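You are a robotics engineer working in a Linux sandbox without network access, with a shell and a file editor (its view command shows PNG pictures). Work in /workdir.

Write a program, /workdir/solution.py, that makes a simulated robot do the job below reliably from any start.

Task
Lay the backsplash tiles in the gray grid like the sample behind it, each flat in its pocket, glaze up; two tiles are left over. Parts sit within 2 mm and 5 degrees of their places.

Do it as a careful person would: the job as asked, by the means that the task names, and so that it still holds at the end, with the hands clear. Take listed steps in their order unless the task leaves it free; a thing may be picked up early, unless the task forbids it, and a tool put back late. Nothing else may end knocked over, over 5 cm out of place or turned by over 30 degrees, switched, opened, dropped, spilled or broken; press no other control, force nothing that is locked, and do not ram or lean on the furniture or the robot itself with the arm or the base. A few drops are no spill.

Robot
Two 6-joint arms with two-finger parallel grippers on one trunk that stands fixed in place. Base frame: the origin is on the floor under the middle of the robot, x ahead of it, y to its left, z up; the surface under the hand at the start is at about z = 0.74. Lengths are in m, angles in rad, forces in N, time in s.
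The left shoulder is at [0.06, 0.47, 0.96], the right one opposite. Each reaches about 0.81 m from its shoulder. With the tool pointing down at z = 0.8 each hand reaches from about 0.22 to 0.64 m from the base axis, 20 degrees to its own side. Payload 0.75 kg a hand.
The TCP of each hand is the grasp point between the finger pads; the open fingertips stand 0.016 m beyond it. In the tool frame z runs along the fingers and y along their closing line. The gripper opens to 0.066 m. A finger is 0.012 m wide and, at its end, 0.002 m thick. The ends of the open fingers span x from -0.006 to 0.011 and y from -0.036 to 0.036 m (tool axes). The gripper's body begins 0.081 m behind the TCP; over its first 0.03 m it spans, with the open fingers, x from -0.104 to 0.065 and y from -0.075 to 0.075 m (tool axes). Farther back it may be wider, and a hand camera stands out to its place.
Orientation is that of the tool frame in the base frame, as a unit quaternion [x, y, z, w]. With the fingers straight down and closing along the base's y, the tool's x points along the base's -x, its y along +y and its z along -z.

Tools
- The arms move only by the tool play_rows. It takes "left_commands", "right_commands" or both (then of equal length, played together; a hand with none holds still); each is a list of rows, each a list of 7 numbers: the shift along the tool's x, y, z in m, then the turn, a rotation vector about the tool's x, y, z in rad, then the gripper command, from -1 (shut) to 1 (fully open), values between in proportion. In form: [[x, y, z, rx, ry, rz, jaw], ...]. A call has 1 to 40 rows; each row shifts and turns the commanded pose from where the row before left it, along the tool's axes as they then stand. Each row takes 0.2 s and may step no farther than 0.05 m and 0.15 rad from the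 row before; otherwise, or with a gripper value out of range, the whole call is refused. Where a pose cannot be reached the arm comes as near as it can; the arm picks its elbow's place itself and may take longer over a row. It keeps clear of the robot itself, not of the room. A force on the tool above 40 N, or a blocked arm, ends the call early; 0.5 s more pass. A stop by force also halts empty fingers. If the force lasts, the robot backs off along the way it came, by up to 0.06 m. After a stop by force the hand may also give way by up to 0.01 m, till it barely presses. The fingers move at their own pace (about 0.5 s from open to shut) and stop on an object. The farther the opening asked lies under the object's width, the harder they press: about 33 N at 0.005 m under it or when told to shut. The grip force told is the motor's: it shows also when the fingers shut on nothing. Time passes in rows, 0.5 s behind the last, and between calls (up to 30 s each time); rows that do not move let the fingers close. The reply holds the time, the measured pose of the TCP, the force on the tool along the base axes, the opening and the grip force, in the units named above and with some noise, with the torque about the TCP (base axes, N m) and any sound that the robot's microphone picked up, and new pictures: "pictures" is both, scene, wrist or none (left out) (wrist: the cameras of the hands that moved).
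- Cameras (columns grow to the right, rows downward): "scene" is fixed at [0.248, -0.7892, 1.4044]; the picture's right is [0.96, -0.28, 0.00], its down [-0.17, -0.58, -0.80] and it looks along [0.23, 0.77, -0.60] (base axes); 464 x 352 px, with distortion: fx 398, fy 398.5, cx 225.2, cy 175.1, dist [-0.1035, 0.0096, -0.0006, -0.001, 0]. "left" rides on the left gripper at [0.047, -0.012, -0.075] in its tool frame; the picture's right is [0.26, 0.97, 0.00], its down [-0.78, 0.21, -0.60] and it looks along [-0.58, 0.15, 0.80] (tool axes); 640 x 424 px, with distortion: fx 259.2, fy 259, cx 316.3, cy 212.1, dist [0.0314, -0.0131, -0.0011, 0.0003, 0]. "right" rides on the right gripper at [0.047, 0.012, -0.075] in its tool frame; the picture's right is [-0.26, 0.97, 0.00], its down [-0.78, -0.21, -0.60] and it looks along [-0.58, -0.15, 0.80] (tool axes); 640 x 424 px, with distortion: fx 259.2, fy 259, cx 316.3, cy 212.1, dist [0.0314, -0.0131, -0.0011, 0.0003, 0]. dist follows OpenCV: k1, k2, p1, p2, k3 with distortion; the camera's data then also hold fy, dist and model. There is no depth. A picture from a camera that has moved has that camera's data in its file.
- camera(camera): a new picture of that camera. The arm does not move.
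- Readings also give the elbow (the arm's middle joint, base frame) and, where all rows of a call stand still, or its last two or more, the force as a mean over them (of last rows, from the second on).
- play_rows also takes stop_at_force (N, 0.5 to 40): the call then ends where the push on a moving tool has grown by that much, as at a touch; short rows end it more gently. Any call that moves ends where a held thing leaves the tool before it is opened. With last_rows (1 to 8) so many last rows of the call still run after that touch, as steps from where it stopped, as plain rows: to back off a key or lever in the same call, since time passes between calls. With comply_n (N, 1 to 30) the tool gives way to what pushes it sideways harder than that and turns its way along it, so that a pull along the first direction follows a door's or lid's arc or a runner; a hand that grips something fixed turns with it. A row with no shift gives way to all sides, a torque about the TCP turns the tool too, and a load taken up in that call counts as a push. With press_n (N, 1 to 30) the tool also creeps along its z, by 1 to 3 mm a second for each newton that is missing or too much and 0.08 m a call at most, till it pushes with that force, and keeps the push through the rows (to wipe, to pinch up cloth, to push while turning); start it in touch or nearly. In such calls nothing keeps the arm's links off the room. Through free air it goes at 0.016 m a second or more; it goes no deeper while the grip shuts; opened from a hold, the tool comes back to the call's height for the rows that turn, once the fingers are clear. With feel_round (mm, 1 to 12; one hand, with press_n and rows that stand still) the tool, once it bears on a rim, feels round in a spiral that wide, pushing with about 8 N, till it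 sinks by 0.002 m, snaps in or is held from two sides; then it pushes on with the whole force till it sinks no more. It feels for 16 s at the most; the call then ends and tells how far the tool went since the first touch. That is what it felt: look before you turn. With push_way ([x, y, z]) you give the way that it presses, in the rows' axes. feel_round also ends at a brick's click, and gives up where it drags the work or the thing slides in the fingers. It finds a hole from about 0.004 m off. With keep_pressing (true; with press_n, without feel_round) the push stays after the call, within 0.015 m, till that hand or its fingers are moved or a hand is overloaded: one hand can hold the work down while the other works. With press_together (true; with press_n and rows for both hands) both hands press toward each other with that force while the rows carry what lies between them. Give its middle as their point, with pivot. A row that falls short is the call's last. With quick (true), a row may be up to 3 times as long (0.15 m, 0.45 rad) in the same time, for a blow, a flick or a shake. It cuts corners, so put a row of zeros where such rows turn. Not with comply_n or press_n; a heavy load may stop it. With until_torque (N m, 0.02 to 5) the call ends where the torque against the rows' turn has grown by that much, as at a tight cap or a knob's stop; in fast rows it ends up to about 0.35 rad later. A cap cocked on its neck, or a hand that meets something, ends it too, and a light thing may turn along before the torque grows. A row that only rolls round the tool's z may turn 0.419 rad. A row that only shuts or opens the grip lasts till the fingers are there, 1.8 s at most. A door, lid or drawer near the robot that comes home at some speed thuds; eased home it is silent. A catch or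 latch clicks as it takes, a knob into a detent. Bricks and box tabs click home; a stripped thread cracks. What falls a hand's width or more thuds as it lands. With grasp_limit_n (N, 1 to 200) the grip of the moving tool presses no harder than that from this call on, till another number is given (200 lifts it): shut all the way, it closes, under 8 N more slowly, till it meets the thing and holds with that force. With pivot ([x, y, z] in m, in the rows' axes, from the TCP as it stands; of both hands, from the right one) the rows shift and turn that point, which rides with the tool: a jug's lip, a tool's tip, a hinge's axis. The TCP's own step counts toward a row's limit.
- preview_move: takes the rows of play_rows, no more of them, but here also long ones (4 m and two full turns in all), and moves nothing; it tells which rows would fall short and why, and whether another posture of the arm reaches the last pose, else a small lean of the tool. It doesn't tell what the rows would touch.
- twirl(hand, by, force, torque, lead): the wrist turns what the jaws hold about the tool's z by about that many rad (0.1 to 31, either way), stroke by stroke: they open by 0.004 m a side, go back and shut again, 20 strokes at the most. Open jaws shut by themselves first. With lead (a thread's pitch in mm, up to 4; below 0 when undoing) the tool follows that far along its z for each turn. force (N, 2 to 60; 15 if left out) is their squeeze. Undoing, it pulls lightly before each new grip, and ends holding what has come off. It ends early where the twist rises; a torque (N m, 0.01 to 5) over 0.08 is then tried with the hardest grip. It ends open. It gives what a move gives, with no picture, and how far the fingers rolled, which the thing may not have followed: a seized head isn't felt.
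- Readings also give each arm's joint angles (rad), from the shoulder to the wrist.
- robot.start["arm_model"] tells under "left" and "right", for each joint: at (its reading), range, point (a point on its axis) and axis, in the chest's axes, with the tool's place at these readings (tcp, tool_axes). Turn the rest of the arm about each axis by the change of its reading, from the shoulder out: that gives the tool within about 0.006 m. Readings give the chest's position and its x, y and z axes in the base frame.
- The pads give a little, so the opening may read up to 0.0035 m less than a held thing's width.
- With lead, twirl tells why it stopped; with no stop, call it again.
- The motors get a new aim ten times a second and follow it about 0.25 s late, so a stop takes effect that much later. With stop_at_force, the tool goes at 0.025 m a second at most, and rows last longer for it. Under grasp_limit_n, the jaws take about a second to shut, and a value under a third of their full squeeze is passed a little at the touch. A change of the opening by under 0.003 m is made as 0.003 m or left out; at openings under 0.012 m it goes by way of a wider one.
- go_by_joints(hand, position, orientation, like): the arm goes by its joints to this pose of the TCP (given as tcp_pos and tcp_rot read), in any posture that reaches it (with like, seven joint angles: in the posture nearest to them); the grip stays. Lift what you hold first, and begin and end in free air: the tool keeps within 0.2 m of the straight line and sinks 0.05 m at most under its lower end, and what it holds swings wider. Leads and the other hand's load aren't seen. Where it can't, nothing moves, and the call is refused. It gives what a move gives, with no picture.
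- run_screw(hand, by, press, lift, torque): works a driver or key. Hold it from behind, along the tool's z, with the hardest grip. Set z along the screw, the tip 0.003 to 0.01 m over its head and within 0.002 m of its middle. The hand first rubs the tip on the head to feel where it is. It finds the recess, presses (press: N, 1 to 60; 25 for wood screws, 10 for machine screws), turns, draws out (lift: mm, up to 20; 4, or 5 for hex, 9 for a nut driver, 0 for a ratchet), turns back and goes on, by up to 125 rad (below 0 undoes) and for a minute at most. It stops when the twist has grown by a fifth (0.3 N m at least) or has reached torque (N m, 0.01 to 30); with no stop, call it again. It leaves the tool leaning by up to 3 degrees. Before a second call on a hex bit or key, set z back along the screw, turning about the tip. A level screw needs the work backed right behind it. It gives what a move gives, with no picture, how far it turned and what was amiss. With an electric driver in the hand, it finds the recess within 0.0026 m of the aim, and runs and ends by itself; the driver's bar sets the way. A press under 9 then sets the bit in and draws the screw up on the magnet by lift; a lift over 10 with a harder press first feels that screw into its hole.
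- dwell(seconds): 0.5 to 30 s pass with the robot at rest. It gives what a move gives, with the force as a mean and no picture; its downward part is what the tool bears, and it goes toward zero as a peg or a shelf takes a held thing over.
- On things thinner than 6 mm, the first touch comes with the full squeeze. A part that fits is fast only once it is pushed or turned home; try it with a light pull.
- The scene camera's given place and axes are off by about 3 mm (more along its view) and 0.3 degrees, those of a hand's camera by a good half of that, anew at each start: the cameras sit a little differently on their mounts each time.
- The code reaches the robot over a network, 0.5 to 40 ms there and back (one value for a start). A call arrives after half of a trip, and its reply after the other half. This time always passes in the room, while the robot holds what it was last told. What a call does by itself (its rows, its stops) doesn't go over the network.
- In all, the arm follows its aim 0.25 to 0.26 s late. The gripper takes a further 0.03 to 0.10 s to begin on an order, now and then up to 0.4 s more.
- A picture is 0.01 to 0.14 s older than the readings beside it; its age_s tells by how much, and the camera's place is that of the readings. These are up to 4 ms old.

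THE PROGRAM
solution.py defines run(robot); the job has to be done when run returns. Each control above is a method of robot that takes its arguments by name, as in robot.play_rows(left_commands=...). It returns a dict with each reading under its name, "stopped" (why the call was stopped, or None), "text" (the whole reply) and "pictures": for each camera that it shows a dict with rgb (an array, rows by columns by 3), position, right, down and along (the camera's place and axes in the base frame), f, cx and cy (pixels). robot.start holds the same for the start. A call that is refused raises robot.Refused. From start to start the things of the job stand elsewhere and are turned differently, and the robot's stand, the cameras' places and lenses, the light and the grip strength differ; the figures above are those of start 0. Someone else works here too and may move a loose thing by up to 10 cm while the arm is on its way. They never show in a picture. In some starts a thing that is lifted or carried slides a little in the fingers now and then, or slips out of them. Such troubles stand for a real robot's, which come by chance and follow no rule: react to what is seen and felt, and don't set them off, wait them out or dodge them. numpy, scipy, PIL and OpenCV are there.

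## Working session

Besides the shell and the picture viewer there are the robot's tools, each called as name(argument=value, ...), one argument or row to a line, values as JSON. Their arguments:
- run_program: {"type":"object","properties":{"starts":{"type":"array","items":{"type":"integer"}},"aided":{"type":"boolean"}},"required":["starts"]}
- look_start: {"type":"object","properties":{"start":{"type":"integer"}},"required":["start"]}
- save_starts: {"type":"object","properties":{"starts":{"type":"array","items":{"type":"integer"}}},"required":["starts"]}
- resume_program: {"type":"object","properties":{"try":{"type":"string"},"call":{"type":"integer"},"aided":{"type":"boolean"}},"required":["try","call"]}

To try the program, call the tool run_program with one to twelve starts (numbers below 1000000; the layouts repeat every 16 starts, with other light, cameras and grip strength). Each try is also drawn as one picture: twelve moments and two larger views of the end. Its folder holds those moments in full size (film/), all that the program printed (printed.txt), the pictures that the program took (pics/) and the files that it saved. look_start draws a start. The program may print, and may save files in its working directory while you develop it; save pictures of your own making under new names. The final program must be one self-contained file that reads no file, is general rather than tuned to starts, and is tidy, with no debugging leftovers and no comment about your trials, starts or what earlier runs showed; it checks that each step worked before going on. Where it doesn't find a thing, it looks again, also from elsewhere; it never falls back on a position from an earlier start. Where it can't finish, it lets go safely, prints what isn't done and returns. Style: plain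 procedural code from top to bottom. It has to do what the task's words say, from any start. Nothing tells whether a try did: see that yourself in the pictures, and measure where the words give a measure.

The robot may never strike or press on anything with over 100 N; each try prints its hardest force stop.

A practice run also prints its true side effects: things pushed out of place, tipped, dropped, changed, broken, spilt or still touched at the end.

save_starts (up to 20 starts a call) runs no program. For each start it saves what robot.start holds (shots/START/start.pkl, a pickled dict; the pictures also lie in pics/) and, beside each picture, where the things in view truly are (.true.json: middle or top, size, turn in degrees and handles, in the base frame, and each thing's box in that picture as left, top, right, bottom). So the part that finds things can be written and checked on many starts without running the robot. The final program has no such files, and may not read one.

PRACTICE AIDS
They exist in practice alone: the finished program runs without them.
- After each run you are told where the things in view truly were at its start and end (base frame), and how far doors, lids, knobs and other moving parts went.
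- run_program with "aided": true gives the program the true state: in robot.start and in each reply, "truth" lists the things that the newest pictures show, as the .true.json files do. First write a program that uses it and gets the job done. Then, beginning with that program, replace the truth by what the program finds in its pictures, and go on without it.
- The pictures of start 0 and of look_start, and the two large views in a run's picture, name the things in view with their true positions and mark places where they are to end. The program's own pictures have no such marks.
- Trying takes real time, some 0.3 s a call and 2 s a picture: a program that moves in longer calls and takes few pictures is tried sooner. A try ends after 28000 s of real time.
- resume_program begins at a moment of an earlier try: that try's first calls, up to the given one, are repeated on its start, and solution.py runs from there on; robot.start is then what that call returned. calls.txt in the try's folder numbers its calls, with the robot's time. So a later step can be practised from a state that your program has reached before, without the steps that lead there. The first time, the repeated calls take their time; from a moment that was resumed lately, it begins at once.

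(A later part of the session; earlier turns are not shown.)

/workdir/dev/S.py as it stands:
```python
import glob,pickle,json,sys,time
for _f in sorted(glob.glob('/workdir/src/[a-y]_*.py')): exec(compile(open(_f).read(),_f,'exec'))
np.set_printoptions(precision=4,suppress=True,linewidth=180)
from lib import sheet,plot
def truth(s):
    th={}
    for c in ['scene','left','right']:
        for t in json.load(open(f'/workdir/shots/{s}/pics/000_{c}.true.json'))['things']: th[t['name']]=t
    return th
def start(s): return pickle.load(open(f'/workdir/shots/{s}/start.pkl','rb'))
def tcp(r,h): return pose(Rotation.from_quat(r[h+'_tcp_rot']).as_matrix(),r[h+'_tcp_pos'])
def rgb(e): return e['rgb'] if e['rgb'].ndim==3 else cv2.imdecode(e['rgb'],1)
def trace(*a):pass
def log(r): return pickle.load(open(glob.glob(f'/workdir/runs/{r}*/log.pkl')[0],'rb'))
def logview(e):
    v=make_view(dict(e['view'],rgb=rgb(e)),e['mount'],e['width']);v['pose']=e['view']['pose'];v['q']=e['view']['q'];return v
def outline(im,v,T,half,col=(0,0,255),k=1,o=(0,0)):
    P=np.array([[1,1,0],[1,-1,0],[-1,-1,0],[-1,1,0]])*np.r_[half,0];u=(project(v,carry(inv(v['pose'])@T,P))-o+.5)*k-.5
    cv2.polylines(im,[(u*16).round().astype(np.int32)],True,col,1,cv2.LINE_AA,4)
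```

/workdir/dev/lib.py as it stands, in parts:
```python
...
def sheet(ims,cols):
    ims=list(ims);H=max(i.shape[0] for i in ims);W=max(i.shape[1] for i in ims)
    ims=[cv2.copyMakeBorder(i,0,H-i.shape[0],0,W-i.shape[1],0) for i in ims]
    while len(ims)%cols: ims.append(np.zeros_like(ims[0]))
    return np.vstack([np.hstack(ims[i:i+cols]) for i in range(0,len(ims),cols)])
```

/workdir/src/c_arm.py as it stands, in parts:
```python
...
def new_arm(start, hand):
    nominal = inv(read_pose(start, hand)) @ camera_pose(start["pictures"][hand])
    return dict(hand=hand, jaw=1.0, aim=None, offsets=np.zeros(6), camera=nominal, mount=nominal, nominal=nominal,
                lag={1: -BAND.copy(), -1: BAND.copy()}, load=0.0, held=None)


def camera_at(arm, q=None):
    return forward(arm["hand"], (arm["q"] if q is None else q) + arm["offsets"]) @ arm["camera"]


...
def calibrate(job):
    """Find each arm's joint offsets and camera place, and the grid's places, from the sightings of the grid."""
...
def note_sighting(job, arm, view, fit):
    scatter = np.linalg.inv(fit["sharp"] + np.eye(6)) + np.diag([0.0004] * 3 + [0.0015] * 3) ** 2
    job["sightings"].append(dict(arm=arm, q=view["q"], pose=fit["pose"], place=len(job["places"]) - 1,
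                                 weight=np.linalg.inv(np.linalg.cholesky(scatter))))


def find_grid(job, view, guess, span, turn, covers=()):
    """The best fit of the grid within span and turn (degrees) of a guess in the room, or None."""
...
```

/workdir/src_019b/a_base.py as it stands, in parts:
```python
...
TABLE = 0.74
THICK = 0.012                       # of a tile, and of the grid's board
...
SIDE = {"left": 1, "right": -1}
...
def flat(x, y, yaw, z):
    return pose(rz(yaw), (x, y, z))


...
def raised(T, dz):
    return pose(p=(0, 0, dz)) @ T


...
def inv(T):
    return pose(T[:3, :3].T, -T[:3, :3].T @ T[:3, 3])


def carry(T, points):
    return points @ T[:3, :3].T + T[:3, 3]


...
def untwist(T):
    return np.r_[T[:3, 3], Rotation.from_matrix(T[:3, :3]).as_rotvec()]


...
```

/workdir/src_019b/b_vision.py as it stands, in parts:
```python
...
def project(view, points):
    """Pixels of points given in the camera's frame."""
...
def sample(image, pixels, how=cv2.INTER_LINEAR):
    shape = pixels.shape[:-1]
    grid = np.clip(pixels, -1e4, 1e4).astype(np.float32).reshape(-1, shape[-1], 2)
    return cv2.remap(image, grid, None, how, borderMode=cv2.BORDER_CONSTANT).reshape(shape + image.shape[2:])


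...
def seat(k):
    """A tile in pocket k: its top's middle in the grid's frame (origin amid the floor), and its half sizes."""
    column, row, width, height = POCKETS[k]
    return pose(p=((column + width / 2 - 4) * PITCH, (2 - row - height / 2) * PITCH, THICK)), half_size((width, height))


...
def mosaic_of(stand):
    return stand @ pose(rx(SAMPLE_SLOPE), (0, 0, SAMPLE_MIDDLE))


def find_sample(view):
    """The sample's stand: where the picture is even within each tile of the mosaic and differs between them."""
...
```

run_program(
  starts=[24,25,26,27,28,29,30,31],
  aided=true,
)

```text
start 24: the program ran to its end; ended at 1790 s after 996 calls; force stops 0; side effects: none; picture: runs/021_start24/film.png
truly, at the start (base frame, m): laying grid middle [0.539, -0.054, 0.748], turned -37.0 degrees; large cream tile middle [0.397, -0.25, 0.746], turned -22.0 degrees; short brown tile middle [0.368, 0.209, 0.746], turned -44.0 degrees; square teal tile middle [0.495, 0.129, 0.746], turned -89.0 degrees; short black tile middle [0.567, -0.344, 0.746], turned -34.0 degrees; square white tile middle [0.565, 0.14, 0.746], turned -87.0 degrees; short white tile middle [0.493, -0.403, 0.746], turned -18.0 degrees; square black tile middle [0.573, -0.247, 0.746], turned -91.0 degrees; short teal tile middle [0.497, 0.243, 0.746], turned -1.0 degrees; small yellow tile middle [0.432, 0.144, 0.746], turned -70.0 degrees; long brown tile middle [0.653, -0.284, 0.746], turned -74.0 degrees; small teal tile middle [0.419, -0.335, 0.746], turned -102.0 degrees; small cream tile middle [0.63, 0.281, 0.746], turned -101.0 degrees; small white tile middle [0.64, 0.225, 0.746], turned -90.0 degrees; square brown tile middle [0.665, 0.14, 0.746], turned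 -90.0 degrees
truly, at the end (base frame, m): laying grid middle [0.539, -0.053, 0.748], turned -37.0 degrees; large cream tile middle [0.5, 0.011, 0.758], turned -37.0 degrees; short brown tile middle [0.544, -0.023, 0.758], turned -127.0 degrees; square teal tile middle [0.578, -0.048, 0.758], turned 143.0 degrees; short black tile middle [0.632, -0.07, 0.758], turned -37.0 degrees; square white tile middle [0.607, -0.104, 0.758], turned -127.0 degrees; short white tile middle [0.444, -0.017, 0.758], turned 54.0 degrees; square black tile middle [0.477, -0.043, 0.758], turned -127.0 degrees; short teal tile middle [0.531, -0.064, 0.758], turned -37.0 degrees; small yellow tile middle [0.564, -0.089, 0.758], turned -127.0 degrees; long brown tile middle [0.525, -0.096, 0.758], turned -37.0 degrees; small teal tile middle [0.57, -0.129, 0.758], turned -127.0 degrees; small cream tile middle [0.593, -0.145, 0.758], turned -127.0 degrees; scrap tray middle [0.52, -0.51, 0.751], turned -90.0 degrees; tap handle middle [0.523, -0.66, 0.876], turned -90.0 degrees; brass ferrule middle [0.523, -0.66, 0.836], turned -90.0 degrees
All 12 tiles are laid and were seen flat in their pockets.
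calls 996 pics 181 real 1086 cpu 127

start 25: the program ran to its end; ended at 1222 s after 693 calls; force stops 0; side effects: none; picture: runs/021_start25/film.png
truly, at the start (base frame, m): laying grid middle [0.461, -0.065, 0.748], turned -99.0 degrees; large cream tile middle [0.445, -0.261, 0.746], turned 0.0 degrees; short brown tile middle [0.426, 0.292, 0.746], turned 33.0 degrees; square teal tile middle [0.418, 0.125, 0.746], turned -61.0 degrees; short black tile middle [0.566, -0.36, 0.746], turned -64.0 degrees; square white tile middle [0.512, 0.115, 0.746], turned -92.0 degrees; short white tile middle [0.483, -0.389, 0.746], turned -59.0 degrees; square black tile middle [0.56, -0.248, 0.746], turned -84.0 degrees; short teal tile middle [0.522, 0.211, 0.746], turned 2.0 degrees; small yellow tile middle [0.373, 0.211, 0.746], turned -78.0 degrees; long brown tile middle [0.639, -0.303, 0.746], turned -121.0 degrees; small teal tile middle [0.41, -0.353, 0.746], turned -78.0 degrees; small cream tile middle [0.582, 0.282, 0.746], turned -110.0 degrees; small white tile middle [0.59, 0.225, 0.746], turned -90.0 degrees; square brown tile middle [0.615, 0.14, 0.746], turned -90.0 degrees; mosaic sample middle [0.714, -0.075, 0.817], turned -83.0 degrees
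truly, at the end (base frame, m): laying grid middle [0.462, -0.065, 0.748], turned -99.0 degrees; large cream tile middle [0.501, -0.001, 0.758], turned -99.0 degrees; short brown tile middle [0.492, -0.056, 0.758], turned -9.0 degrees; square teal tile middle [0.486, -0.097, 0.758], turned -99.0 degrees; short black tile middle [0.491, -0.155, 0.758], turned -99.0 degrees; square white tile middle [0.448, -0.148, 0.758], turned 170.0 degrees; short white tile middle [0.45, 0.036, 0.758], turned -9.0 degrees; square black tile middle [0.443, -0.005, 0.758], turned -99.0 degrees; short teal tile middle [0.449, -0.063, 0.758], turned -99.0 degrees; small yellow tile middle [0.441, -0.105, 0.758], turned -99.0 degrees; long brown tile middle [0.418, -0.073, 0.758], turned -99.0 degrees; small teal tile middle [0.409, -0.128, 0.758], turned -99.0 degrees; small cream tile middle [0.405, -0.155, 0.758], turned 171.0 degrees; scrap tray middle [0.47, -0.51, 0.751], turned -90.0 degrees; small white tile middle [0.59, 0.225, 0.746], turned -90.0 degrees; square brown tile middle [0.615, 0.14, 0.746], turned -90.0 degrees
All 12 tiles are laid and were seen flat in their pockets.
calls 693 pics 132 real 760 cpu 90

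start 26: the program ran to its end; ended at 1964 s after 1036 calls; force stops 0; side effects: none; picture: runs/021_start26/film.png
truly, at the start (base frame, m): laying grid middle [0.522, -0.036, 0.748], turned 2.0 degrees; large cream tile middle [0.453, -0.194, 0.746], turned 34.0 degrees; short brown tile middle [0.498, 0.309, 0.746], turned -10.0 degrees; square teal tile middle [0.457, 0.124, 0.746], turned -96.0 degrees; short black tile middle [0.586, -0.315, 0.746], turned 174.0 degrees; square white tile middle [0.583, 0.115, 0.746], turned -93.0 degrees; short white tile middle [0.408, -0.365, 0.746], turned 12.0 degrees; square black tile middle [0.634, -0.244, 0.746], turned -118.0 degrees; short teal tile middle [0.546, 0.178, 0.746], turned -8.0 degrees; small yellow tile middle [0.527, 0.231, 0.746], turned -71.0 degrees; long brown tile middle [0.705, -0.269, 0.746], turned -93.0 degrees; small teal tile middle [0.549, -0.209, 0.746], turned -81.0 degrees; small cream tile middle [0.575, 0.269, 0.746], turned -64.0 degrees; tap handle middle [0.523, -0.66, 0.876], turned -90.0 degrees; brass ferrule middle [0.523, -0.66, 0.836], turned -90.0 degrees; faucet bonnet middle [0.523, -0.66, 0.817], turned -90.0 degrees
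truly, at the end (base frame, m): laying grid middle [0.491, -0.026, 0.748], turned 1.0 degrees; large cream tile middle [0.42, 0.001, 0.758], turned 1.0 degrees; short brown tile middle [0.476, 0.001, 0.758], turned 91.0 degrees; square teal tile middle [0.519, 0.002, 0.758], turned -89.0 degrees; short black tile middle [0.574, 0.017, 0.758], turned 1.0 degrees; square white tile middle [0.575, -0.025, 0.758], turned -179.0 degrees; short white tile middle [0.394, -0.056, 0.758], turned 91.0 degrees; square black tile middle [0.435, -0.056, 0.758], turned -88.0 degrees; short teal tile middle [0.491, -0.04, 0.758], turned -179.0 degrees; small yellow tile middle [0.533, -0.04, 0.758], turned -89.0 degrees; long brown tile middle [0.505, -0.069, 0.758], turned -179.0 degrees; small teal tile middle [0.561, -0.068, 0.758], turned -89.0 degrees; small cream tile middle [0.589, -0.067, 0.758], turned -177.0 degrees; scrap tray middle [0.52, -0.51, 0.751], turned -90.0 degrees
Not done: no tile is seated in the pocket that begins in row 1, column 7 of the grid.
calls 1036 pics 179 real 1238 cpu 144

start 27: the program ran to its end; ended at 1175 s after 702 calls; force stops 0; side effects: none; picture: runs/021_start27/film.png
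truly, at the start (base frame, m): laying grid middle [0.449, -0.016, 0.748], turned -104.0 degrees; large cream tile middle [0.418, -0.205, 0.746], turned 5.0 degrees; short brown tile middle [0.448, 0.315, 0.746], turned 9.0 degrees; square teal tile middle [0.407, 0.18, 0.746], turned 41.0 degrees; short black tile middle [0.584, -0.246, 0.746], turned -101.0 degrees; square white tile middle [0.52, 0.185, 0.746], turned -70.0 degrees; short white tile middle [0.529, -0.338, 0.746], turned 26.0 degrees; square black tile middle [0.524, -0.203, 0.746], turned -89.0 degrees; short teal tile middle [0.514, 0.257, 0.746], turned -2.0 degrees; small yellow tile middle [0.344, 0.266, 0.746], turned 154.0 degrees; long brown tile middle [0.641, -0.248, 0.746], turned -87.0 degrees; small teal tile middle [0.336, -0.267, 0.746], turned -81.0 degrees; small cream tile middle [0.521, 0.346, 0.746], turned -62.0 degrees; small white tile middle [0.59, 0.275, 0.746], turned -90.0 degrees; square brown tile middle [0.615, 0.19, 0.746], turned -90.0 degrees; mosaic sample middle [0.712, -0.031, 0.817], turned -110.0 degrees
truly, at the end (base frame, m): laying grid middle [0.45, -0.017, 0.748], turned -103.0 degrees; large cream tile middle [0.494, 0.045, 0.758], turned -103.0 degrees; short brown tile middle [0.481, -0.009, 0.758], turned -14.0 degrees; square teal tile middle [0.47, -0.051, 0.758], turned -13.0 degrees; short black tile middle [0.472, -0.108, 0.758], turned -103.0 degrees; square white tile middle [0.43, -0.098, 0.758], turned -103.0 degrees; short white tile middle [0.446, 0.085, 0.758], turned -13.0 degrees; square black tile middle [0.435, 0.044, 0.758], turned -103.0 degrees; short teal tile middle [0.437, -0.013, 0.758], turned 77.0 degrees; small yellow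 tile middle [0.427, -0.054, 0.758], turned 77.0 degrees; long brown tile middle [0.405, -0.021, 0.758], turned -103.0 degrees; small teal tile middle [0.393, -0.075, 0.758], turned -14.0 degrees; small cream tile middle [0.386, -0.102, 0.758], turned -103.0 degrees; scrap tray middle [0.47, -0.46, 0.751], turned -90.0 degrees; tap handle middle [0.473, -0.61, 0.876], turned -90.0 degrees; brass ferrule middle [0.473, -0.61, 0.836], turned -90.0 degrees
All 12 tiles are laid and were seen flat in their pockets.
calls 702 pics 133 real 758 cpu 101

start 28: the program ran to its end; ended at 1502 s after 763 calls; force stops 0; side effects: none; picture: runs/021_start28/film.png
truly, at the start (base frame, m): laying grid middle [0.501, -0.007, 0.748], turned -88.0 degrees; large cream tile middle [0.488, -0.191, 0.746], turned 1.0 degrees; short brown tile middle [0.51, 0.186, 0.746], turned 27.0 degrees; square teal tile middle [0.424, 0.184, 0.746], turned -64.0 degrees; short black tile middle [0.566, -0.314, 0.746], turned -110.0 degrees; square white tile middle [0.631, 0.108, 0.746], turned -112.0 degrees; short white tile middle [0.418, -0.326, 0.746], turned 12.0 degrees; square black tile middle [0.575, -0.203, 0.746], turned -81.0 degrees; short teal tile middle [0.559, 0.255, 0.746], turned 155.0 degrees; small yellow tile middle [0.435, 0.25, 0.746], turned -82.0 degrees; long brown tile middle [0.652, -0.319, 0.746], turned -80.0 degrees; small teal tile middle [0.458, -0.265, 0.746], turned 179.0 degrees; small cream tile middle [0.612, 0.328, 0.746], turned -165.0 degrees; small white tile middle [0.64, 0.275, 0.746], turned -90.0 degrees; square brown tile middle [0.665, 0.19, 0.746], turned -90.0 degrees
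truly, at the end (base frame, m): laying grid middle [0.501, -0.005, 0.748], turned -88.0 degrees; large cream tile middle [0.527, 0.067, 0.758], turned -88.0 degrees; short brown tile middle [0.528, 0.011, 0.758], turned 2.0 degrees; square teal tile middle [0.53, -0.031, 0.758], turned -87.0 degrees; short black tile middle [0.543, -0.314, 0.746], turned -104.0 degrees; square white tile middle [0.504, -0.089, 0.758], turned -88.0 degrees; short white tile middle [0.546, -0.088, 0.758], turned 92.0 degrees; square black tile middle [0.471, 0.05, 0.758], turned -87.0 degrees; short teal tile middle [0.488, -0.005, 0.758], turned 92.0 degrees; small yellow tile middle [0.489, -0.048, 0.758], turned -88.0 degrees; long brown tile middle [0.459, -0.021, 0.758], turned -88.0 degrees; small teal tile middle [0.462, -0.076, 0.758], turned -178.0 degrees; small cream tile middle [0.462, -0.105, 0.758], turned -178.0 degrees; scrap tray middle [0.52, -0.46, 0.751], turned -90.0 degrees; tap handle middle [0.523, -0.61, 0.876], turned -90.0 degrees; faucet bonnet middle [0.523, -0.61, 0.817], turned -90.0 degrees
Not done: no tile is seated in the pocket that begins in row 3, column 1 of the grid.
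calls 763 pics 145 real 905 cpu 110

start 29: the program ran to its end; ended at 1442 s after 810 calls; force stops 0; side effects: none; picture: runs/021_start29/film.png
truly, at the start (base frame, m): laying grid middle [0.454, 0.038, 0.748], turned -112.0 degrees; large cream tile middle [0.442, -0.157, 0.746], turned 0.0 degrees; short brown tile middle [0.453, 0.401, 0.746], turned -106.0 degrees; square teal tile middle [0.443, 0.24, 0.746], turned -99.0 degrees; short black tile middle [0.598, -0.152, 0.746], turned -105.0 degrees; square white tile middle [0.538, 0.224, 0.746], turned -98.0 degrees; short white tile middle [0.514, -0.222, 0.746], turned 161.0 degrees; square black tile middle [0.534, -0.151, 0.746], turned -98.0 degrees; short teal tile middle [0.531, 0.297, 0.746], turned -2.0 degrees; small yellow tile middle [0.352, 0.217, 0.746], turned -74.0 degrees; long brown tile middle [0.646, -0.263, 0.746], turned -121.0 degrees; small teal tile middle [0.436, -0.25, 0.746], turned -93.0 degrees; small cream tile middle [0.528, 0.384, 0.746], turned -110.0 degrees; small white tile middle [0.59, 0.325, 0.746], turned -90.0 degrees; square brown tile middle [0.615, 0.24, 0.746], turned -90.0 degrees
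truly, at the end (base frame, m): laying grid middle [0.452, 0.038, 0.748], turned -111.0 degrees; large cream tile middle [0.504, 0.092, 0.758], turned -111.0 degrees; short brown tile middle [0.484, 0.041, 0.758], turned 159.0 degrees; square teal tile middle [0.468, 0.001, 0.758], turned -112.0 degrees; short black tile middle [0.461, -0.056, 0.758], turned -111.0 degrees; square white tile middle [0.421, -0.041, 0.758], turned -111.0 degrees; short white tile middle [0.462, 0.139, 0.758], turned 159.0 degrees; square black tile middle [0.446, 0.1, 0.758], turned -110.0 degrees; short teal tile middle [0.439, 0.043, 0.758], turned 69.0 degrees; small yellow tile middle [0.423, 0.004, 0.758], turned -21.0 degrees; long brown tile middle [0.408, 0.04, 0.758], turned -112.0 degrees; small teal tile middle [0.388, -0.012, 0.758], turned -112.0 degrees; small cream tile middle [0.377, -0.039, 0.758], turned 158.0 degrees; scrap tray middle [0.47, -0.41, 0.751], turned -90.0 degrees; tap handle middle [0.473, -0.56, 0.876], turned -90.0 degrees; faucet bonnet middle [0.473, -0.56, 0.817], turned -90.0 degrees
The right arm was stopped: stopped in row 6 (right hand): the held thing left the tool; the commanded pose is now the measured one
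The left arm was stopped: stopped in row 5 (left hand): the held thing left the tool; the commanded pose is now the measured one
All 12 tiles are laid and were seen flat in their pockets.
calls 810 pics 155 real 922 cpu 117

start 30: the program ran to its end; ended at 1706 s after 887 calls; force stops 0; side effects: bs spare1 was pushed out of place; picture: runs/021_start30/film.png
truly, at the start (base frame, m): laying grid middle [0.578, -0.006, 0.748], turned -81.0 degrees; large cream tile middle [0.515, -0.199, 0.746], turned -20.0 degrees; short brown tile middle [0.421, 0.196, 0.746], turned 2.0 degrees; square teal tile middle [0.436, 0.065, 0.746], turned 172.0 degrees; short black tile middle [0.615, -0.327, 0.746], turned -97.0 degrees; square white tile middle [0.628, 0.184, 0.746], turned -81.0 degrees; short white tile middle [0.452, -0.282, 0.746], turned 65.0 degrees; square black tile middle [0.621, -0.202, 0.746], turned -114.0 degrees; short teal tile middle [0.55, 0.191, 0.746], turned -12.0 degrees; small yellow tile middle [0.567, 0.28, 0.746], turned -92.0 degrees; long brown tile middle [0.695, -0.259, 0.746], turned -78.0 degrees; small teal tile middle [0.417, -0.206, 0.746], turned -119.0 degrees; small cream tile middle [0.517, 0.297, 0.746], turned -80.0 degrees; small white tile middle [0.69, 0.275, 0.746], turned -90.0 degrees; square brown tile middle [0.715, 0.19, 0.746], turned -90.0 degrees
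truly, at the end (base frame, m): laying grid middle [0.549, -0.03, 0.748], turned -81.0 degrees; large cream tile middle [0.566, 0.044, 0.758], turned -81.0 degrees; short brown tile middle [0.575, -0.011, 0.758], turned -171.0 degrees; square teal tile middle [0.581, -0.052, 0.758], turned -170.0 degrees; short black tile middle [0.604, -0.106, 0.758], turned -81.0 degrees; square white tile middle [0.628, 0.184, 0.746], turned -81.0 degrees; short white tile middle [0.506, 0.063, 0.758], turned -170.0 degrees; square black tile middle [0.512, 0.021, 0.758], turned -81.0 degrees; short teal tile middle [0.536, -0.032, 0.758], turned -81.0 degrees; small yellow tile middle [0.567, 0.28, 0.746], turned -92.0 degrees; long brown tile middle [0.51, -0.051, 0.758], turned -81.0 degrees; small teal tile middle [0.519, -0.106, 0.758], turned -80.0 degrees; small cream tile middle [0.523, -0.133, 0.758], turned -81.0 degrees; scrap tray middle [0.57, -0.46, 0.751], turned -90.0 degrees; small white tile middle [0.542, -0.074, 0.758], turned -81.0 degrees
Not done: no tile is seated in the pocket that begins in row 2, column 7 of the grid.
calls 887 pics 152 real 1029 cpu 122

start 31: the program ran to its end; ended at 1480 s after 829 calls; force stops 0; side effects: none; picture: runs/021_start31/film.png
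truly, at the start (base frame, m): laying grid middle [0.53, 0.001, 0.748], turned -93.0 degrees; large cream tile middle [0.332, -0.089, 0.746], turned -24.0 degrees; short brown tile middle [0.343, 0.255, 0.746], turned 29.0 degrees; square teal tile middle [0.392, 0.065, 0.746], turned -116.0 degrees; short black tile middle [0.432, -0.188, 0.746], turned -102.0 degrees; square white tile middle [0.432, 0.187, 0.746], turned -81.0 degrees; short white tile middle [0.356, -0.34, 0.746], turned -131.0 degrees; square black tile middle [0.508, -0.179, 0.746], turned 109.0 degrees; short teal tile middle [0.537, 0.195, 0.746], turned 20.0 degrees; small yellow tile middle [0.337, 0.195, 0.746], turned -75.0 degrees; long brown tile middle [0.575, -0.209, 0.746], turned -94.0 degrees; small teal tile middle [0.455, -0.26, 0.746], turned 153.0 degrees; small cream tile middle [0.501, 0.336, 0.746], turned 86.0 degrees; square brown tile middle [0.615, 0.19, 0.746], turned -90.0 degrees; small white tile middle [0.59, 0.275, 0.746], turned -90.0 degrees
truly, at the end (base frame, m): laying grid middle [0.52, 0.011, 0.748], turned -92.0 degrees; large cream tile middle [0.551, 0.08, 0.758], turned -92.0 degrees; short brown tile middle [0.548, 0.024, 0.758], turned 178.0 degrees; square teal tile middle [0.547, -0.017, 0.758], turned -92.0 degrees; short black tile middle [0.558, -0.075, 0.758], turned -92.0 degrees; square white tile middle [0.517, -0.072, 0.758], turned -92.0 degrees; short white tile middle [0.495, 0.11, 0.758], turned -2.0 degrees; square black tile middle [0.494, 0.068, 0.758], turned 179.0 degrees; short teal tile middle [0.506, 0.012, 0.758], turned -92.0 degrees; small yellow tile middle [0.504, -0.031, 0.758], turned -92.0 degrees; long brown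 tile middle [0.477, -0.002, 0.758], turned -92.0 degrees; small teal tile middle [0.475, -0.057, 0.758], turned 178.0 degrees; small cream tile middle [0.474, -0.086, 0.758], turned -2.0 degrees; scrap tray middle [0.47, -0.46, 0.751], turned -90.0 degrees; small white tile middle [0.59, 0.275, 0.746], turned -90.0 degrees; square brown tile middle [0.615, 0.19, 0.746], turned -90.0 degrees
All 12 tiles are laid and were seen flat in their pockets.
calls 829 pics 151 real 938 cpu 103
```

```bash
cd /workdir; for s in 28 30; do echo == $s; grep "match\|rivals\|study" runs/021_start$s/trace.txt | cut -c1-200; done; cat dev/show.py
```

```text
== 28
[9 p3] study (-1.6, 0.6, 0.22) ((452), (0.92))
[12 p4] study (-2.2, 0.1, 0.26) ((311), (0.89))
[15 p5] study (-0.2, 0.1, 0.28) ((386), (0.93))
[18 p6] study (0.0, 0.7, 0.24) ((433), (0.94))
[21 p7] study (0.7, 0.35, 0.24) ((394), (0.91))
[25 p8] study (0.62, 0.22, -0.6, 0.6, 0.27) ((437), (0.99))
[28 p9] study (0.45, 0.2, -0.9, 0.4, 0.28) ((143), (0.98))
[31 p10] study (0.54, 0.36, -0.5, 0.45, 0.28) ((257), (0.97))
[36 p11] study (-1.6, 0.6, 0.22) ((422), (0.88))
[39 p12] study (-2.2, 0.1, 0.26) ((299), (0.92))
[42 p13] study (-0.2, 0.1, 0.28) ((386), (0.93))
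[45 p14] study (0.0, 0.7, 0.24) ((427), (0.94))
[48 p15] study (0.7, 0.35, 0.24) ((383), (0.96))
[52 p16] study (0.62, 0.22, -0.6, 0.6, 0.27) ((399), (0.98))
[55 p17] study (0.45, 0.2, -0.9, 0.4, 0.28) ((106), (0.94))
[58 p18] study (0.54, 0.36, -0.5, 0.45, 0.28) ((158), (0.95))
[126 p37] rivals 11 [-0.03  0.03] [[-0.2727572858228474, -0.01951712668830589], [-0.5113053745151142, 0.06421708985263853]] ['small white tile', 'small cream tile']
[126 p37] match 0 [-0.46  0.03  0.18] [-0.41 -0.03  0.24] 0.1 [ 0.49 -0.19] large cream tile
[126 p37] match 1 [-0.95 -0.2  -0.12] [-0.93 -0.13 -0.03] 0.11 [0.51 0.18] short brown tile
[126 p37] match 2 [ 0.28  0.53 -0.04] [0.24 0.5  0.03] 0.09 [0.42 0.18] square teal tile
[126 p37] match 3 [-0.21 -0.05 -0.36] [-0.4  -0.04  0.22] 0.62 [ 0.42 -0.33] short white tile
[126 p37] match 4 [-0.38 -0.02  0.24] [-0.35 -0.01  0.25] 0.03 [0.63 0.11] square white tile
[126 p37] match 5 [-0.34 -0.01  0.2 ] [-0.34 -0.    0.25] 100.05 [0.64 0.27] small white tile
[126 p37] match 6 [-0.19 -0.05 -0.5 ] [-0.23 -0.04 -0.28] 0.22 [ 0.57 -0.2 ] square black tile
[126 p37] match 7 [ 0.38  0.6  -0.1 ] [0.24 0.5  0.03] 0.21 [0.56 0.25] short teal tile
[126 p37] match 8 [-1.17  0.54  0.09] [-0.92  0.51  0.13] 0.25 [0.43 0.25] small yellow tile
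[126 p37] match 9 [-1.04 -0.21 -0.16] [-0.9  -0.12 -0.01] 0.23 [ 0.65 -0.32] long brown tile
[126 p37] match 10 [ 0.41  0.62 -0.08] [0.18 0.45 0.06] 0.31 [ 0.46 -0.27] small teal tile
[126 p37] match 11 [-0.44  0.03  0.22] [-0.37 -0.01  0.23] -0.04 [0.61 0.33] small cream tile
== 30
[9 p3] study (-0.8, 0.45, 0.32) None
[12 p4] study (-0.9, 0.15, 0.24) ((168), (0.91))
[15 p5] study (-1.6, 0.6, 0.22) ((391), (0.95))
[18 p6] study (-2.2, 0.1, 0.26) ((209), (0.93))
[21 p7] study (-0.2, 0.1, 0.28) ((241), (0.87))
[24 p8] study (0.0, 0.7, 0.24) ((451), (0.98))
[27 p9] study (0.7, 0.35, 0.24) ((358), (0.97))
[31 p10] study (0.62, 0.22, -0.6, 0.6, 0.27) ((543), (0.98))
[34 p11] study (0.45, 0.2, -0.9, 0.4, 0.28) None
[37 p12] study (0.54, 0.36, -0.5, 0.45, 0.28) ((135), (0.99))
[42 p13] study (-0.9, 0.15, 0.24) ((153), (0.8))
[45 p14] study (-1.6, 0.6, 0.22) ((288), (0.88))
[48 p15] study (-2.2, 0.1, 0.26) ((204), (0.88))
[51 p16] study (-0.2, 0.1, 0.28) ((258), (0.87))
[54 p17] study (0.0, 0.7, 0.24) ((438), (0.94))
[57 p18] study (0.7, 0.35, 0.24) ((388), (0.97))
[61 p19] study (0.62, 0.22, -0.6, 0.6, 0.27) ((528), (0.99))
[64 p20] study (0.45, 0.2, -0.9, 0.4, 0.28) None
[67 p21] study (0.54, 0.36, -0.5, 0.45, 0.28) ((116), (0.95))
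[71 p22] rivals 1 [-0.06 -0.03] [[-0.2664408943645805, -0.09209333599297162], [-0.355091630532394, -0.009786660672671081]] ['short black tile', 'short white tile']
[71 p22] rivals 11 [-0.06  0.02] [[-0.3536465112565935, -0.0022125741425946194], [-0.5822502068432632, 0.10092994207518198]] ['small white tile', 'small cream tile']
[71 p22] match 0 [-0.23  0.02  0.14] [-0.47  0.03  0.29] 0.28 [ 0.52 -0.2 ] large cream tile
[71 p22] match 1 [-0.4  -0.07 -0.01] [-1.08 -0.16 -0.03] 0.68 [0.42 0.19] short brown tile
[71 p22] match 2 [ 0.08  0.2  -0.01] [0.3  0.62 0.03] 0.48 [0.44 0.07] square teal tile
[71 p22] match 3 [-0.28 -0.03 -0.18] [-0.29 -0.03 -0.22] 0.04 [ 0.62 -0.33] short black tile
[71 p22] match 4 [-0.79 -0.15 -0.57] [-1.05 -0.15 -0.03] 0.61 [0.72 0.19] square brown tile
[71 p22] match 5 [-0.37  0.01  0.34] [-0.36  0.    0.31] 0.03 [ 0.45 -0.28] short white tile
[71 p22] match 6 [-0.15 -0.02 -0.1 ] [-0.28 -0.04 -0.22] 0.18 [ 0.62 -0.2 ] square black tile
[71 p22] match 7 [0.07 0.21 0.  ] [0.25 0.57 0.04] 0.41 [0.55 0.19] short teal tile
[71 p22] match 8 [-0.56  0.21  0.08] [-0.42 -0.01  0.33] 0.36 [0.69 0.27] small white tile
[71 p22] match 9 [-0.46 -0.09 -0.04] [-0.85 -0.13  0.06] 0.41 [ 0.7  -0.26] long brown tile
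[71 p22] match 10 [-0.22  0.14 -0.57] [0.21 0.52 0.06] 0.85 [ 0.42 -0.21] small teal tile
[71 p22] match 11 [-0.49  0.04  0.26] [-0.47  0.04  0.31] -0.07 [0.52 0.3 ] small cream tile
from S import *
L=log(sys.argv[1]);sel=eval(sys.argv[2]);sc=float(sys.argv[3]) if len(sys.argv)>3 else .6
cols=int(sys.argv[4]) if len(sys.argv)>4 else 4
crop=eval(sys.argv[5]) if len(sys.argv)>5 else (0,0,640,424)
ims=[]
for i in sel:
    if i>=len(L):break
    im=cv2.resize(rgb(L[i])[crop[1]:crop[3],crop[0]:crop[2],::-1],None,fx=sc,fy=sc,interpolation=cv2.INTER_AREA if sc<1 else cv2.INTER_CUBIC);cv2.putText(im,f"{i} {L[i]['tag']}",(3,im.shape[0]-6),0,.45,(0,255,255));ims.append(im)
cv2.imwrite('m.png',sheet(ims,cols))
```

```bash
cd /workdir/dev; cat S.py; python show.py 021_start30 "range(0,22)" .42 5 && cp m.png a.png;  python show.py 021_start28 "range(0,37)" .33 6 && cp m.png b.png
```

```text
import glob,pickle,json,sys,time
for _f in sorted(glob.glob('/workdir/src/[a-y]_*.py')): exec(compile(open(_f).read(),_f,'exec'))
np.set_printoptions(precision=4,suppress=True,linewidth=180)
from lib import sheet,plot
def truth(s):
    th={}
    for c in ['scene','left','right']:
        for t in json.load(open(f'/workdir/shots/{s}/pics/000_{c}.true.json'))['things']: th[t['name']]=t
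    return th
def start(s): return pickle.load(open(f'/workdir/shots/{s}/start.pkl','rb'))
def tcp(r,h): return pose(Rotation.from_quat(r[h+'_tcp_rot']).as_matrix(),r[h+'_tcp_pos'])
def rgb(e): return e['rgb'] if e['rgb'].ndim==3 else cv2.imdecode(e['rgb'],1)
def trace(*a):pass
def log(r): return pickle.load(open(glob.glob(f'/workdir/runs/{r}*/log.pkl')[0],'rb'))
def logview(e):
    v=make_view(dict(e['view'],rgb=rgb(e)),e['mount'],e['width']);v['pose']=e['view']['pose'];v['q']=e['view']['q'];return v
def outline(im,v,T,half,col=(0,0,255),k=1,o=(0,0)):
    P=np.array([[1,1,0],[1,-1,0],[-1,-1,0],[-1,1,0]])*np.r_[half,0];u=(project(v,carry(inv(v['pose'])@T,P))-o+.5)*k-.5
    cv2.polylines(im,[(u*16).round().astype(np.int32)],True,col,1,cv2.LINE_AA,4)
```

View /workdir/dev/a.png

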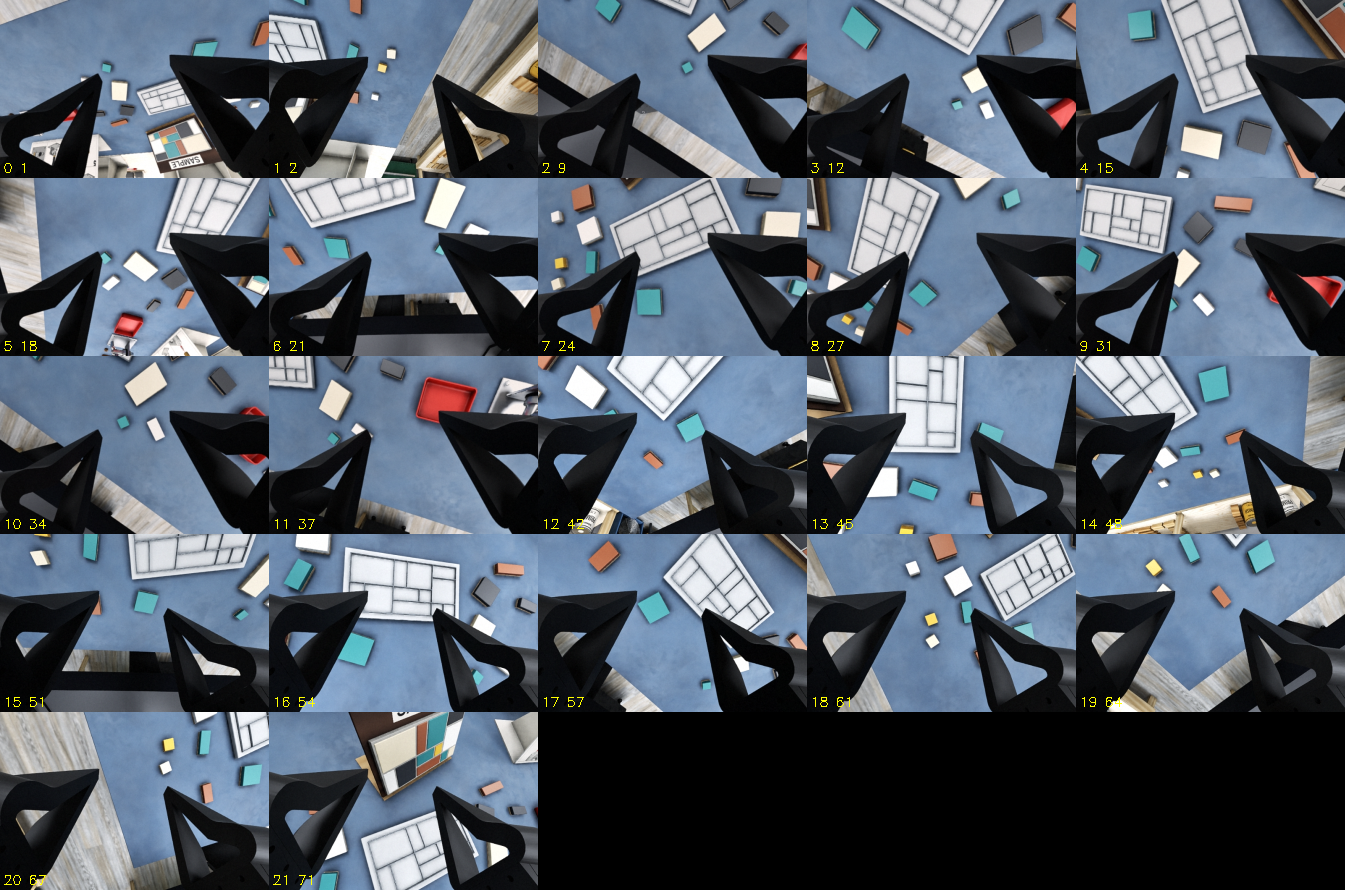

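View /workdir/dev/b.png

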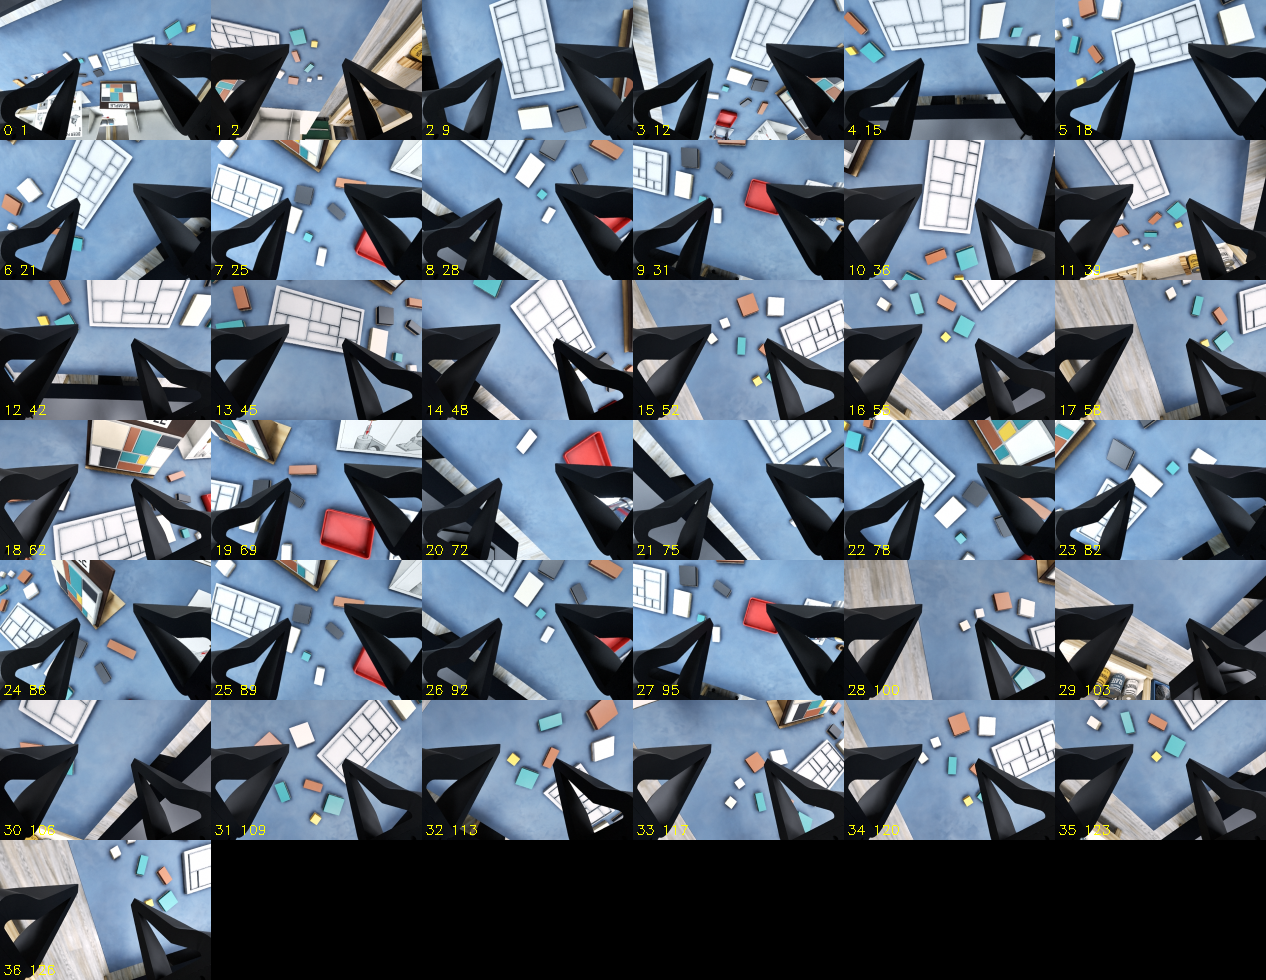

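```bash
cd /workdir/dev; ls ../runs; mkdir -p sv; cat > mksv.py <<'E'
# survey views of logged runs with poses registered by replaying the calibration
from S import *
import os
st=start(0)
for d in sorted(sum([glob.glob(f'/workdir/runs/{r}*') for r in sys.argv[1:]],[])):
    name=os.path.basename(d)
    if os.path.exists(f'sv/{name}.pkl') or not os.path.exists(d+'/log.pkl'):continue
    L=pickle.load(open(d+'/log.pkl','rb'))
    if 'fn' not in L[0]:continue
    n=next(i for i,e in enumerate(L) if i>2 and (e['tiles'] and any(t['pocket'] is not None for t in e['tiles'])))
    arms={h:new_arm(st,h) for h in SIDE}
    for h in SIDE: arms[h]['mount']=arms[h]['camera']=[e for e in L if e['hand']==h][-1]['mount']
    G=L[n]['G'];job=dict(arms=arms,sightings=[],places=[G],grid=G,tiles=[])
    for e in L[:n]:
        v=logview(e);fit=find_grid(job,v,G,.06,12)
        if fit:note_sighting(job,arms[e['hand']],v,fit)
    m=calibrate(job)
    out=[dict(e,view=dict(e['view'],pose=camera_at(arms[e['hand']],e['view']['q'])),mount=arms[e['hand']]['mount']) for e in L[:n]]
    th={}
    for e in L[:n+1]:th.update(e['truth'])
    pickle.dump(dict(views=out,G=job['grid'],truth=th,tiles=L[n]['tiles']),open(f'sv/{name}.pkl','wb'))
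    print(name,n,len(m),np.median(m).round(1),len(th),'mosaic sample' in th,flush=True)
E
time python mksv.py 021 020 019 018 017 016 015 014
```

```text
002_start1
003_start0
004_start0
004_start12
005_start12
006_start12
007_start12
008_start12
009_start12
010_start12
011_start1
012_start9
013_start4
013_start9
014_start9
015_start0
015_start2
015_start3
015_start5
015_start6
015_start7
016_start10
016_start11
016_start13
016_start14
016_start15
016_start2
016_start5
016_start7
016_start8
017_start7
018_start7
019_start13
019_start3
019_start9
020_start16
020_start17
020_start18
020_start19
020_start20
020_start21
020_start22
020_start23
021_start24
021_start25
021_start26
021_start27
021_start28
021_start29
021_start30
021_start31
015_start0 20 19 2.1 17 True
015_start2 19 18 2.4 19 True
015_start3 20 18 1.9 18 True
015_start5 19 19 1.9 20 True
015_start6 22 20 2.9 19 True
015_start7 24 20 2.0 19 True
016_start10 20 18 2.2 17 True
016_start11 20 20 1.9 19 True
016_start13 21 21 1.6 20 True
016_start14 20 17 1.4 17 True
016_start15 19 17 1.9 19 True
016_start2 19 17 1.9 19 True
016_start5 19 19 2.2 20 True
016_start7 19 16 1.8 19 True
016_start8 19 16 1.8 19 TrueTraceback (most recent call last):
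  File "/workdir/dev/mksv.py", line 9, in <module>
    if 'fn' not in L[0]:continue
                   ~^^^
IndexError: list index out of range

real	2m37.458s
user	2m34.105s
sys	0m1.398s
```

```bash
cd /workdir/dev; sed -i "s/if 'fn' not in L\[0\]:continue/if len(L)<25 or 'fn' not in L[0] or 'tiles' not in L[0]:continue/" mksv.py; time python mksv.py 021 020 019 
```

```text
019_start13 21 21 1.8 20 True
019_start3 20 18 1.8 18 True
019_start9 20 19 2.1 17 True
020_start16 19 15 3.1 21 True
020_start17 19 18 2.2 19 True
020_start18 19 18 1.7 18 True
020_start19 20 18 1.7 18 True
020_start20 23 17 1.4 17 True
020_start21 18 18 2.7 19 True
020_start22 19 18 2.3 18 True
020_start23 24 18 2.1 20 True
021_start24 23 20 2.0 19 True
021_start25 19 18 1.9 19 True
021_start26 20 16 2.3 20 True
021_start27 19 19 2.2 20 True
021_start28 37 31 3.0 20 True
021_start29 20 20 1.6 20 True
021_start30 22 19 1.4 19 True
021_start31 19 17 1.4 20 True
real	3m2.223s
user	3m0.559s
sys	0m1.457s
```

```bash
cd /workdir/dev; cat > t26.py <<'E'
# sample finding on all survey views against the truth
from S import *
np.set_printoptions(precision=2,suppress=True,linewidth=200)
R=[]
for f in sorted(glob.glob('sv/*.pkl')):
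    D=pickle.load(open(f,'rb'));t=D['truth']['mosaic sample']
    for i,e in enumerate(D['views']):
        v=logview(e);S=flat(*t['centre'][:2],np.radians(t['yaw']),TABLE)
        P=carry(inv(v['pose'])@mosaic_of(S),np.array([seat(k)[0][:3,3]*[1,1,0] for k in range(12)]))
        vis=((sample(v['free'],project(v,P))>3)&(P[:,2]>0)).sum()
        if vis<3 and not(i<2 or i in sorted(range(len(D['views'])),key=lambda j:-D['views'][j]['view']['pose'][0,2])[:5]):continue
        s=find_sample(v)
        if s is None and vis<9:continue
        err=None if s is None else untwist(inv(S)@s)[[0,1,5]]*1000
        R.append((f,i,vis,s));print(f[3:-4],i,'vis',vis,err,flush=True)
pickle.dump(R,open('t26.pkl','wb'))
E
time python t26.py > t26.txt; awk '{printf "%s; ", $0} END{print ""}' t26.txt | sed 's/_start/s/g; s/  */ /g' | cut -c1-7000
```

```text
015s0 0 vis 11 [ 2.63 -26.17 -42.36]; 015s0 19 vis 12 [ 5.37 -31.32 -22.36]; 015s2 0 vis 12 [ -1.74 -19.92 -7.27]; 015s2 18 vis 10 [ 0.98 -23.17 -22.27]; 015s3 0 vis 9 [ -1.84 -23.95 -4.91]; 015s3 19 vis 12 [ -1.05 -29.98 10.09]; 015s5 0 vis 12 [ 5.74 -26.46 -30.37]; 015s5 18 vis 12 [ 9.4 -30.99 -0.37]; 015s6 0 vis 12 [ 1.62 -29.97 -27.73]; 015s6 19 vis 12 [ 2.88 -32.87 22.27]; 015s7 0 vis 12 [ -4.27 -31.73 -3.95]; 015s7 18 vis 11 [ -1.52 -32.41 -18.95]; 016s10 0 vis 11 [ 1.55 -28.59 12.92]; 016s10 18 vis 11 [ 5.03 -32.18 -12.08]; 016s11 0 vis 12 None; 016s11 19 vis 12 [ 0.61 -33.83 4.07]; 016s13 0 vis 11 [ -5.06 -22.53 -17.73]; 016s13 19 vis 12 [ -2.37 -30.32 -2.73]; 016s13 20 vis 10 [ -6.53 -28.68 27.27]; 016s14 0 vis 12 [ 2.48 -24.57 -18.79]; 016s14 18 vis 10 [ 5.2 -28.12 -23.79]; 016s15 0 vis 12 [ 3.44 -26.2 -18.97]; 016s15 18 vis 10 [ 3.79 -30.65 -3.97]; 016s2 0 vis 12 [ -1.74 -19.92 -22.27]; 016s2 18 vis 8 [ 0.98 -23.17 -22.27]; 016s5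 0 vis 12 [ 4.75 -26.6 -30.37]; 016s5 18 vis 12 [ 7.42 -31.27 -30.37]; 016s7 0 vis 12 [ -5.12 -32.24 11.05]; 016s7 18 vis 11 [ -2.72 -34.3 11.05]; 016s8 0 vis 12 [ 8.17 -22.76 0.47]; 016s8 18 vis 9 [ 11.42 -27.4 -29.53]; 019s13 0 vis 11 [ -5.96 -23.61 -22.73]; 019s13 19 vis 12 [ -3.28 -31.4 12.27]; 019s13 20 vis 10 [ -5.35 -30.58 27.27]; 019s3 0 vis 9 [ -1.87 -24.95 10.09]; 019s3 19 vis 12 [ -0.01 -29.02 10.09]; 019s9 0 vis 12 [ -8.39 -19.12 -2.17]; 019s9 19 vis 11 [ -6.9 -23.33 12.83]; 020s16 18 vis 12 [ 5.37 -31.32 -22.36]; 020s17 0 vis 12 [-10.56 -23.27 15.87]; 020s17 18 vis 11 [ -3.85 -25.89 35.87]; 020s18 0 vis 12 [ -3.09 -23.82 -7.27]; 020s18 18 vis 11 [ -0.19 -25.08 -7.27]; 020s19 0 vis 11 [ -2.8 -22.92 -9.91]; 020s19 19 vis 12 [ 0.95 -30.05 10.09]; 020s20 0 vis 9 [ 2.73 -24.85 -29.53]; 020s20 20 vis 11 [ 9.45 -27.05 -29.53]; 020s21 0 vis 12 [ 5.17 -29.57 -30.37]; 020s21 17 vis 12 [ 8.69 -33.11 -15.37]; 020s22 0 vis 11 [ 0.62 -30.06 -12.73]; 020s22 18 vis 11 [ 2.88 -32.87 27.27]; 020s23 0 vis 12 [ -5.98 -32.76 11.05]; 020s23 19 vis 11 [ -1.52 -32.41 -18.95]; 021s24 0 vis 12 [ 8.34 -21.78 -14.53]; 021s24 20 vis 11 [ 12.75 -25.6 -14.53]; 021s24 21 vis 12 [ 4.17 -28.15 -14.53]; 021s25 0 vis 12 [ -8.39 -19.12 -2.17]; 021s25 18 vis 12 [ -5.9 -23.46 12.83]; 021s26 19 vis 11 [ 4.87 -33.17 -7.08]; 021s27 0 vis 12 None; 021s27 18 vis 12 [ 0.61 -33.83 29.07]; 021s28 0 vis 12 [ -1.23 -24.01 -15.65]; 021s28 18 vis 12 [ 5.32 -29.59 -15.65]; 021s28 24 vis 11 [ 80.34 91.14 224.35]; 021s29 0 vis 12 [ -3.8 -25.43 -2.73]; 021s29 18 vis 12 [ -0.29 -31.14 12.27]; 021s30 0 vis 12 [ 3.36 -22.78 -33.79]; 021s30 21 vis 11 [-159.57 81.16 -73.79]; 021s31 0 vis 12 [ 2.31 -28.98 -18.97]; 021s31 18 vis 12 [ 4.35 -31.95 -18.97]; 
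real	3m6.142s
user	5m26.222s
sys	0m2.972s
```

```bash
cd /workdir/dev; cat > t27.py <<'E'
from S import *
R={(f[3:-4],i):s for f,i,vis,s in pickle.load(open('t26.pkl','rb'))}
ims=[]
for name,i in [('021_start30',21),('021_start28',24),('021_start27',0),('016_start10',18)]:
    D=pickle.load(open(f'sv/{name}.pkl','rb'));e=D['views'][i];v=logview(e);im=rgb(e)[...,::-1].copy()
    s=R[name,i]
    if s is not None:
        for k in range(12):outline(im,v,mosaic_of(s)@raised(seat(k)[0],-THICK),seat(k)[1],(255,0,255))
    ims.append(im)
cv2.imwrite('m.png',sheet(ims,2))
E
python t27.py
```

```text
(no output)
```

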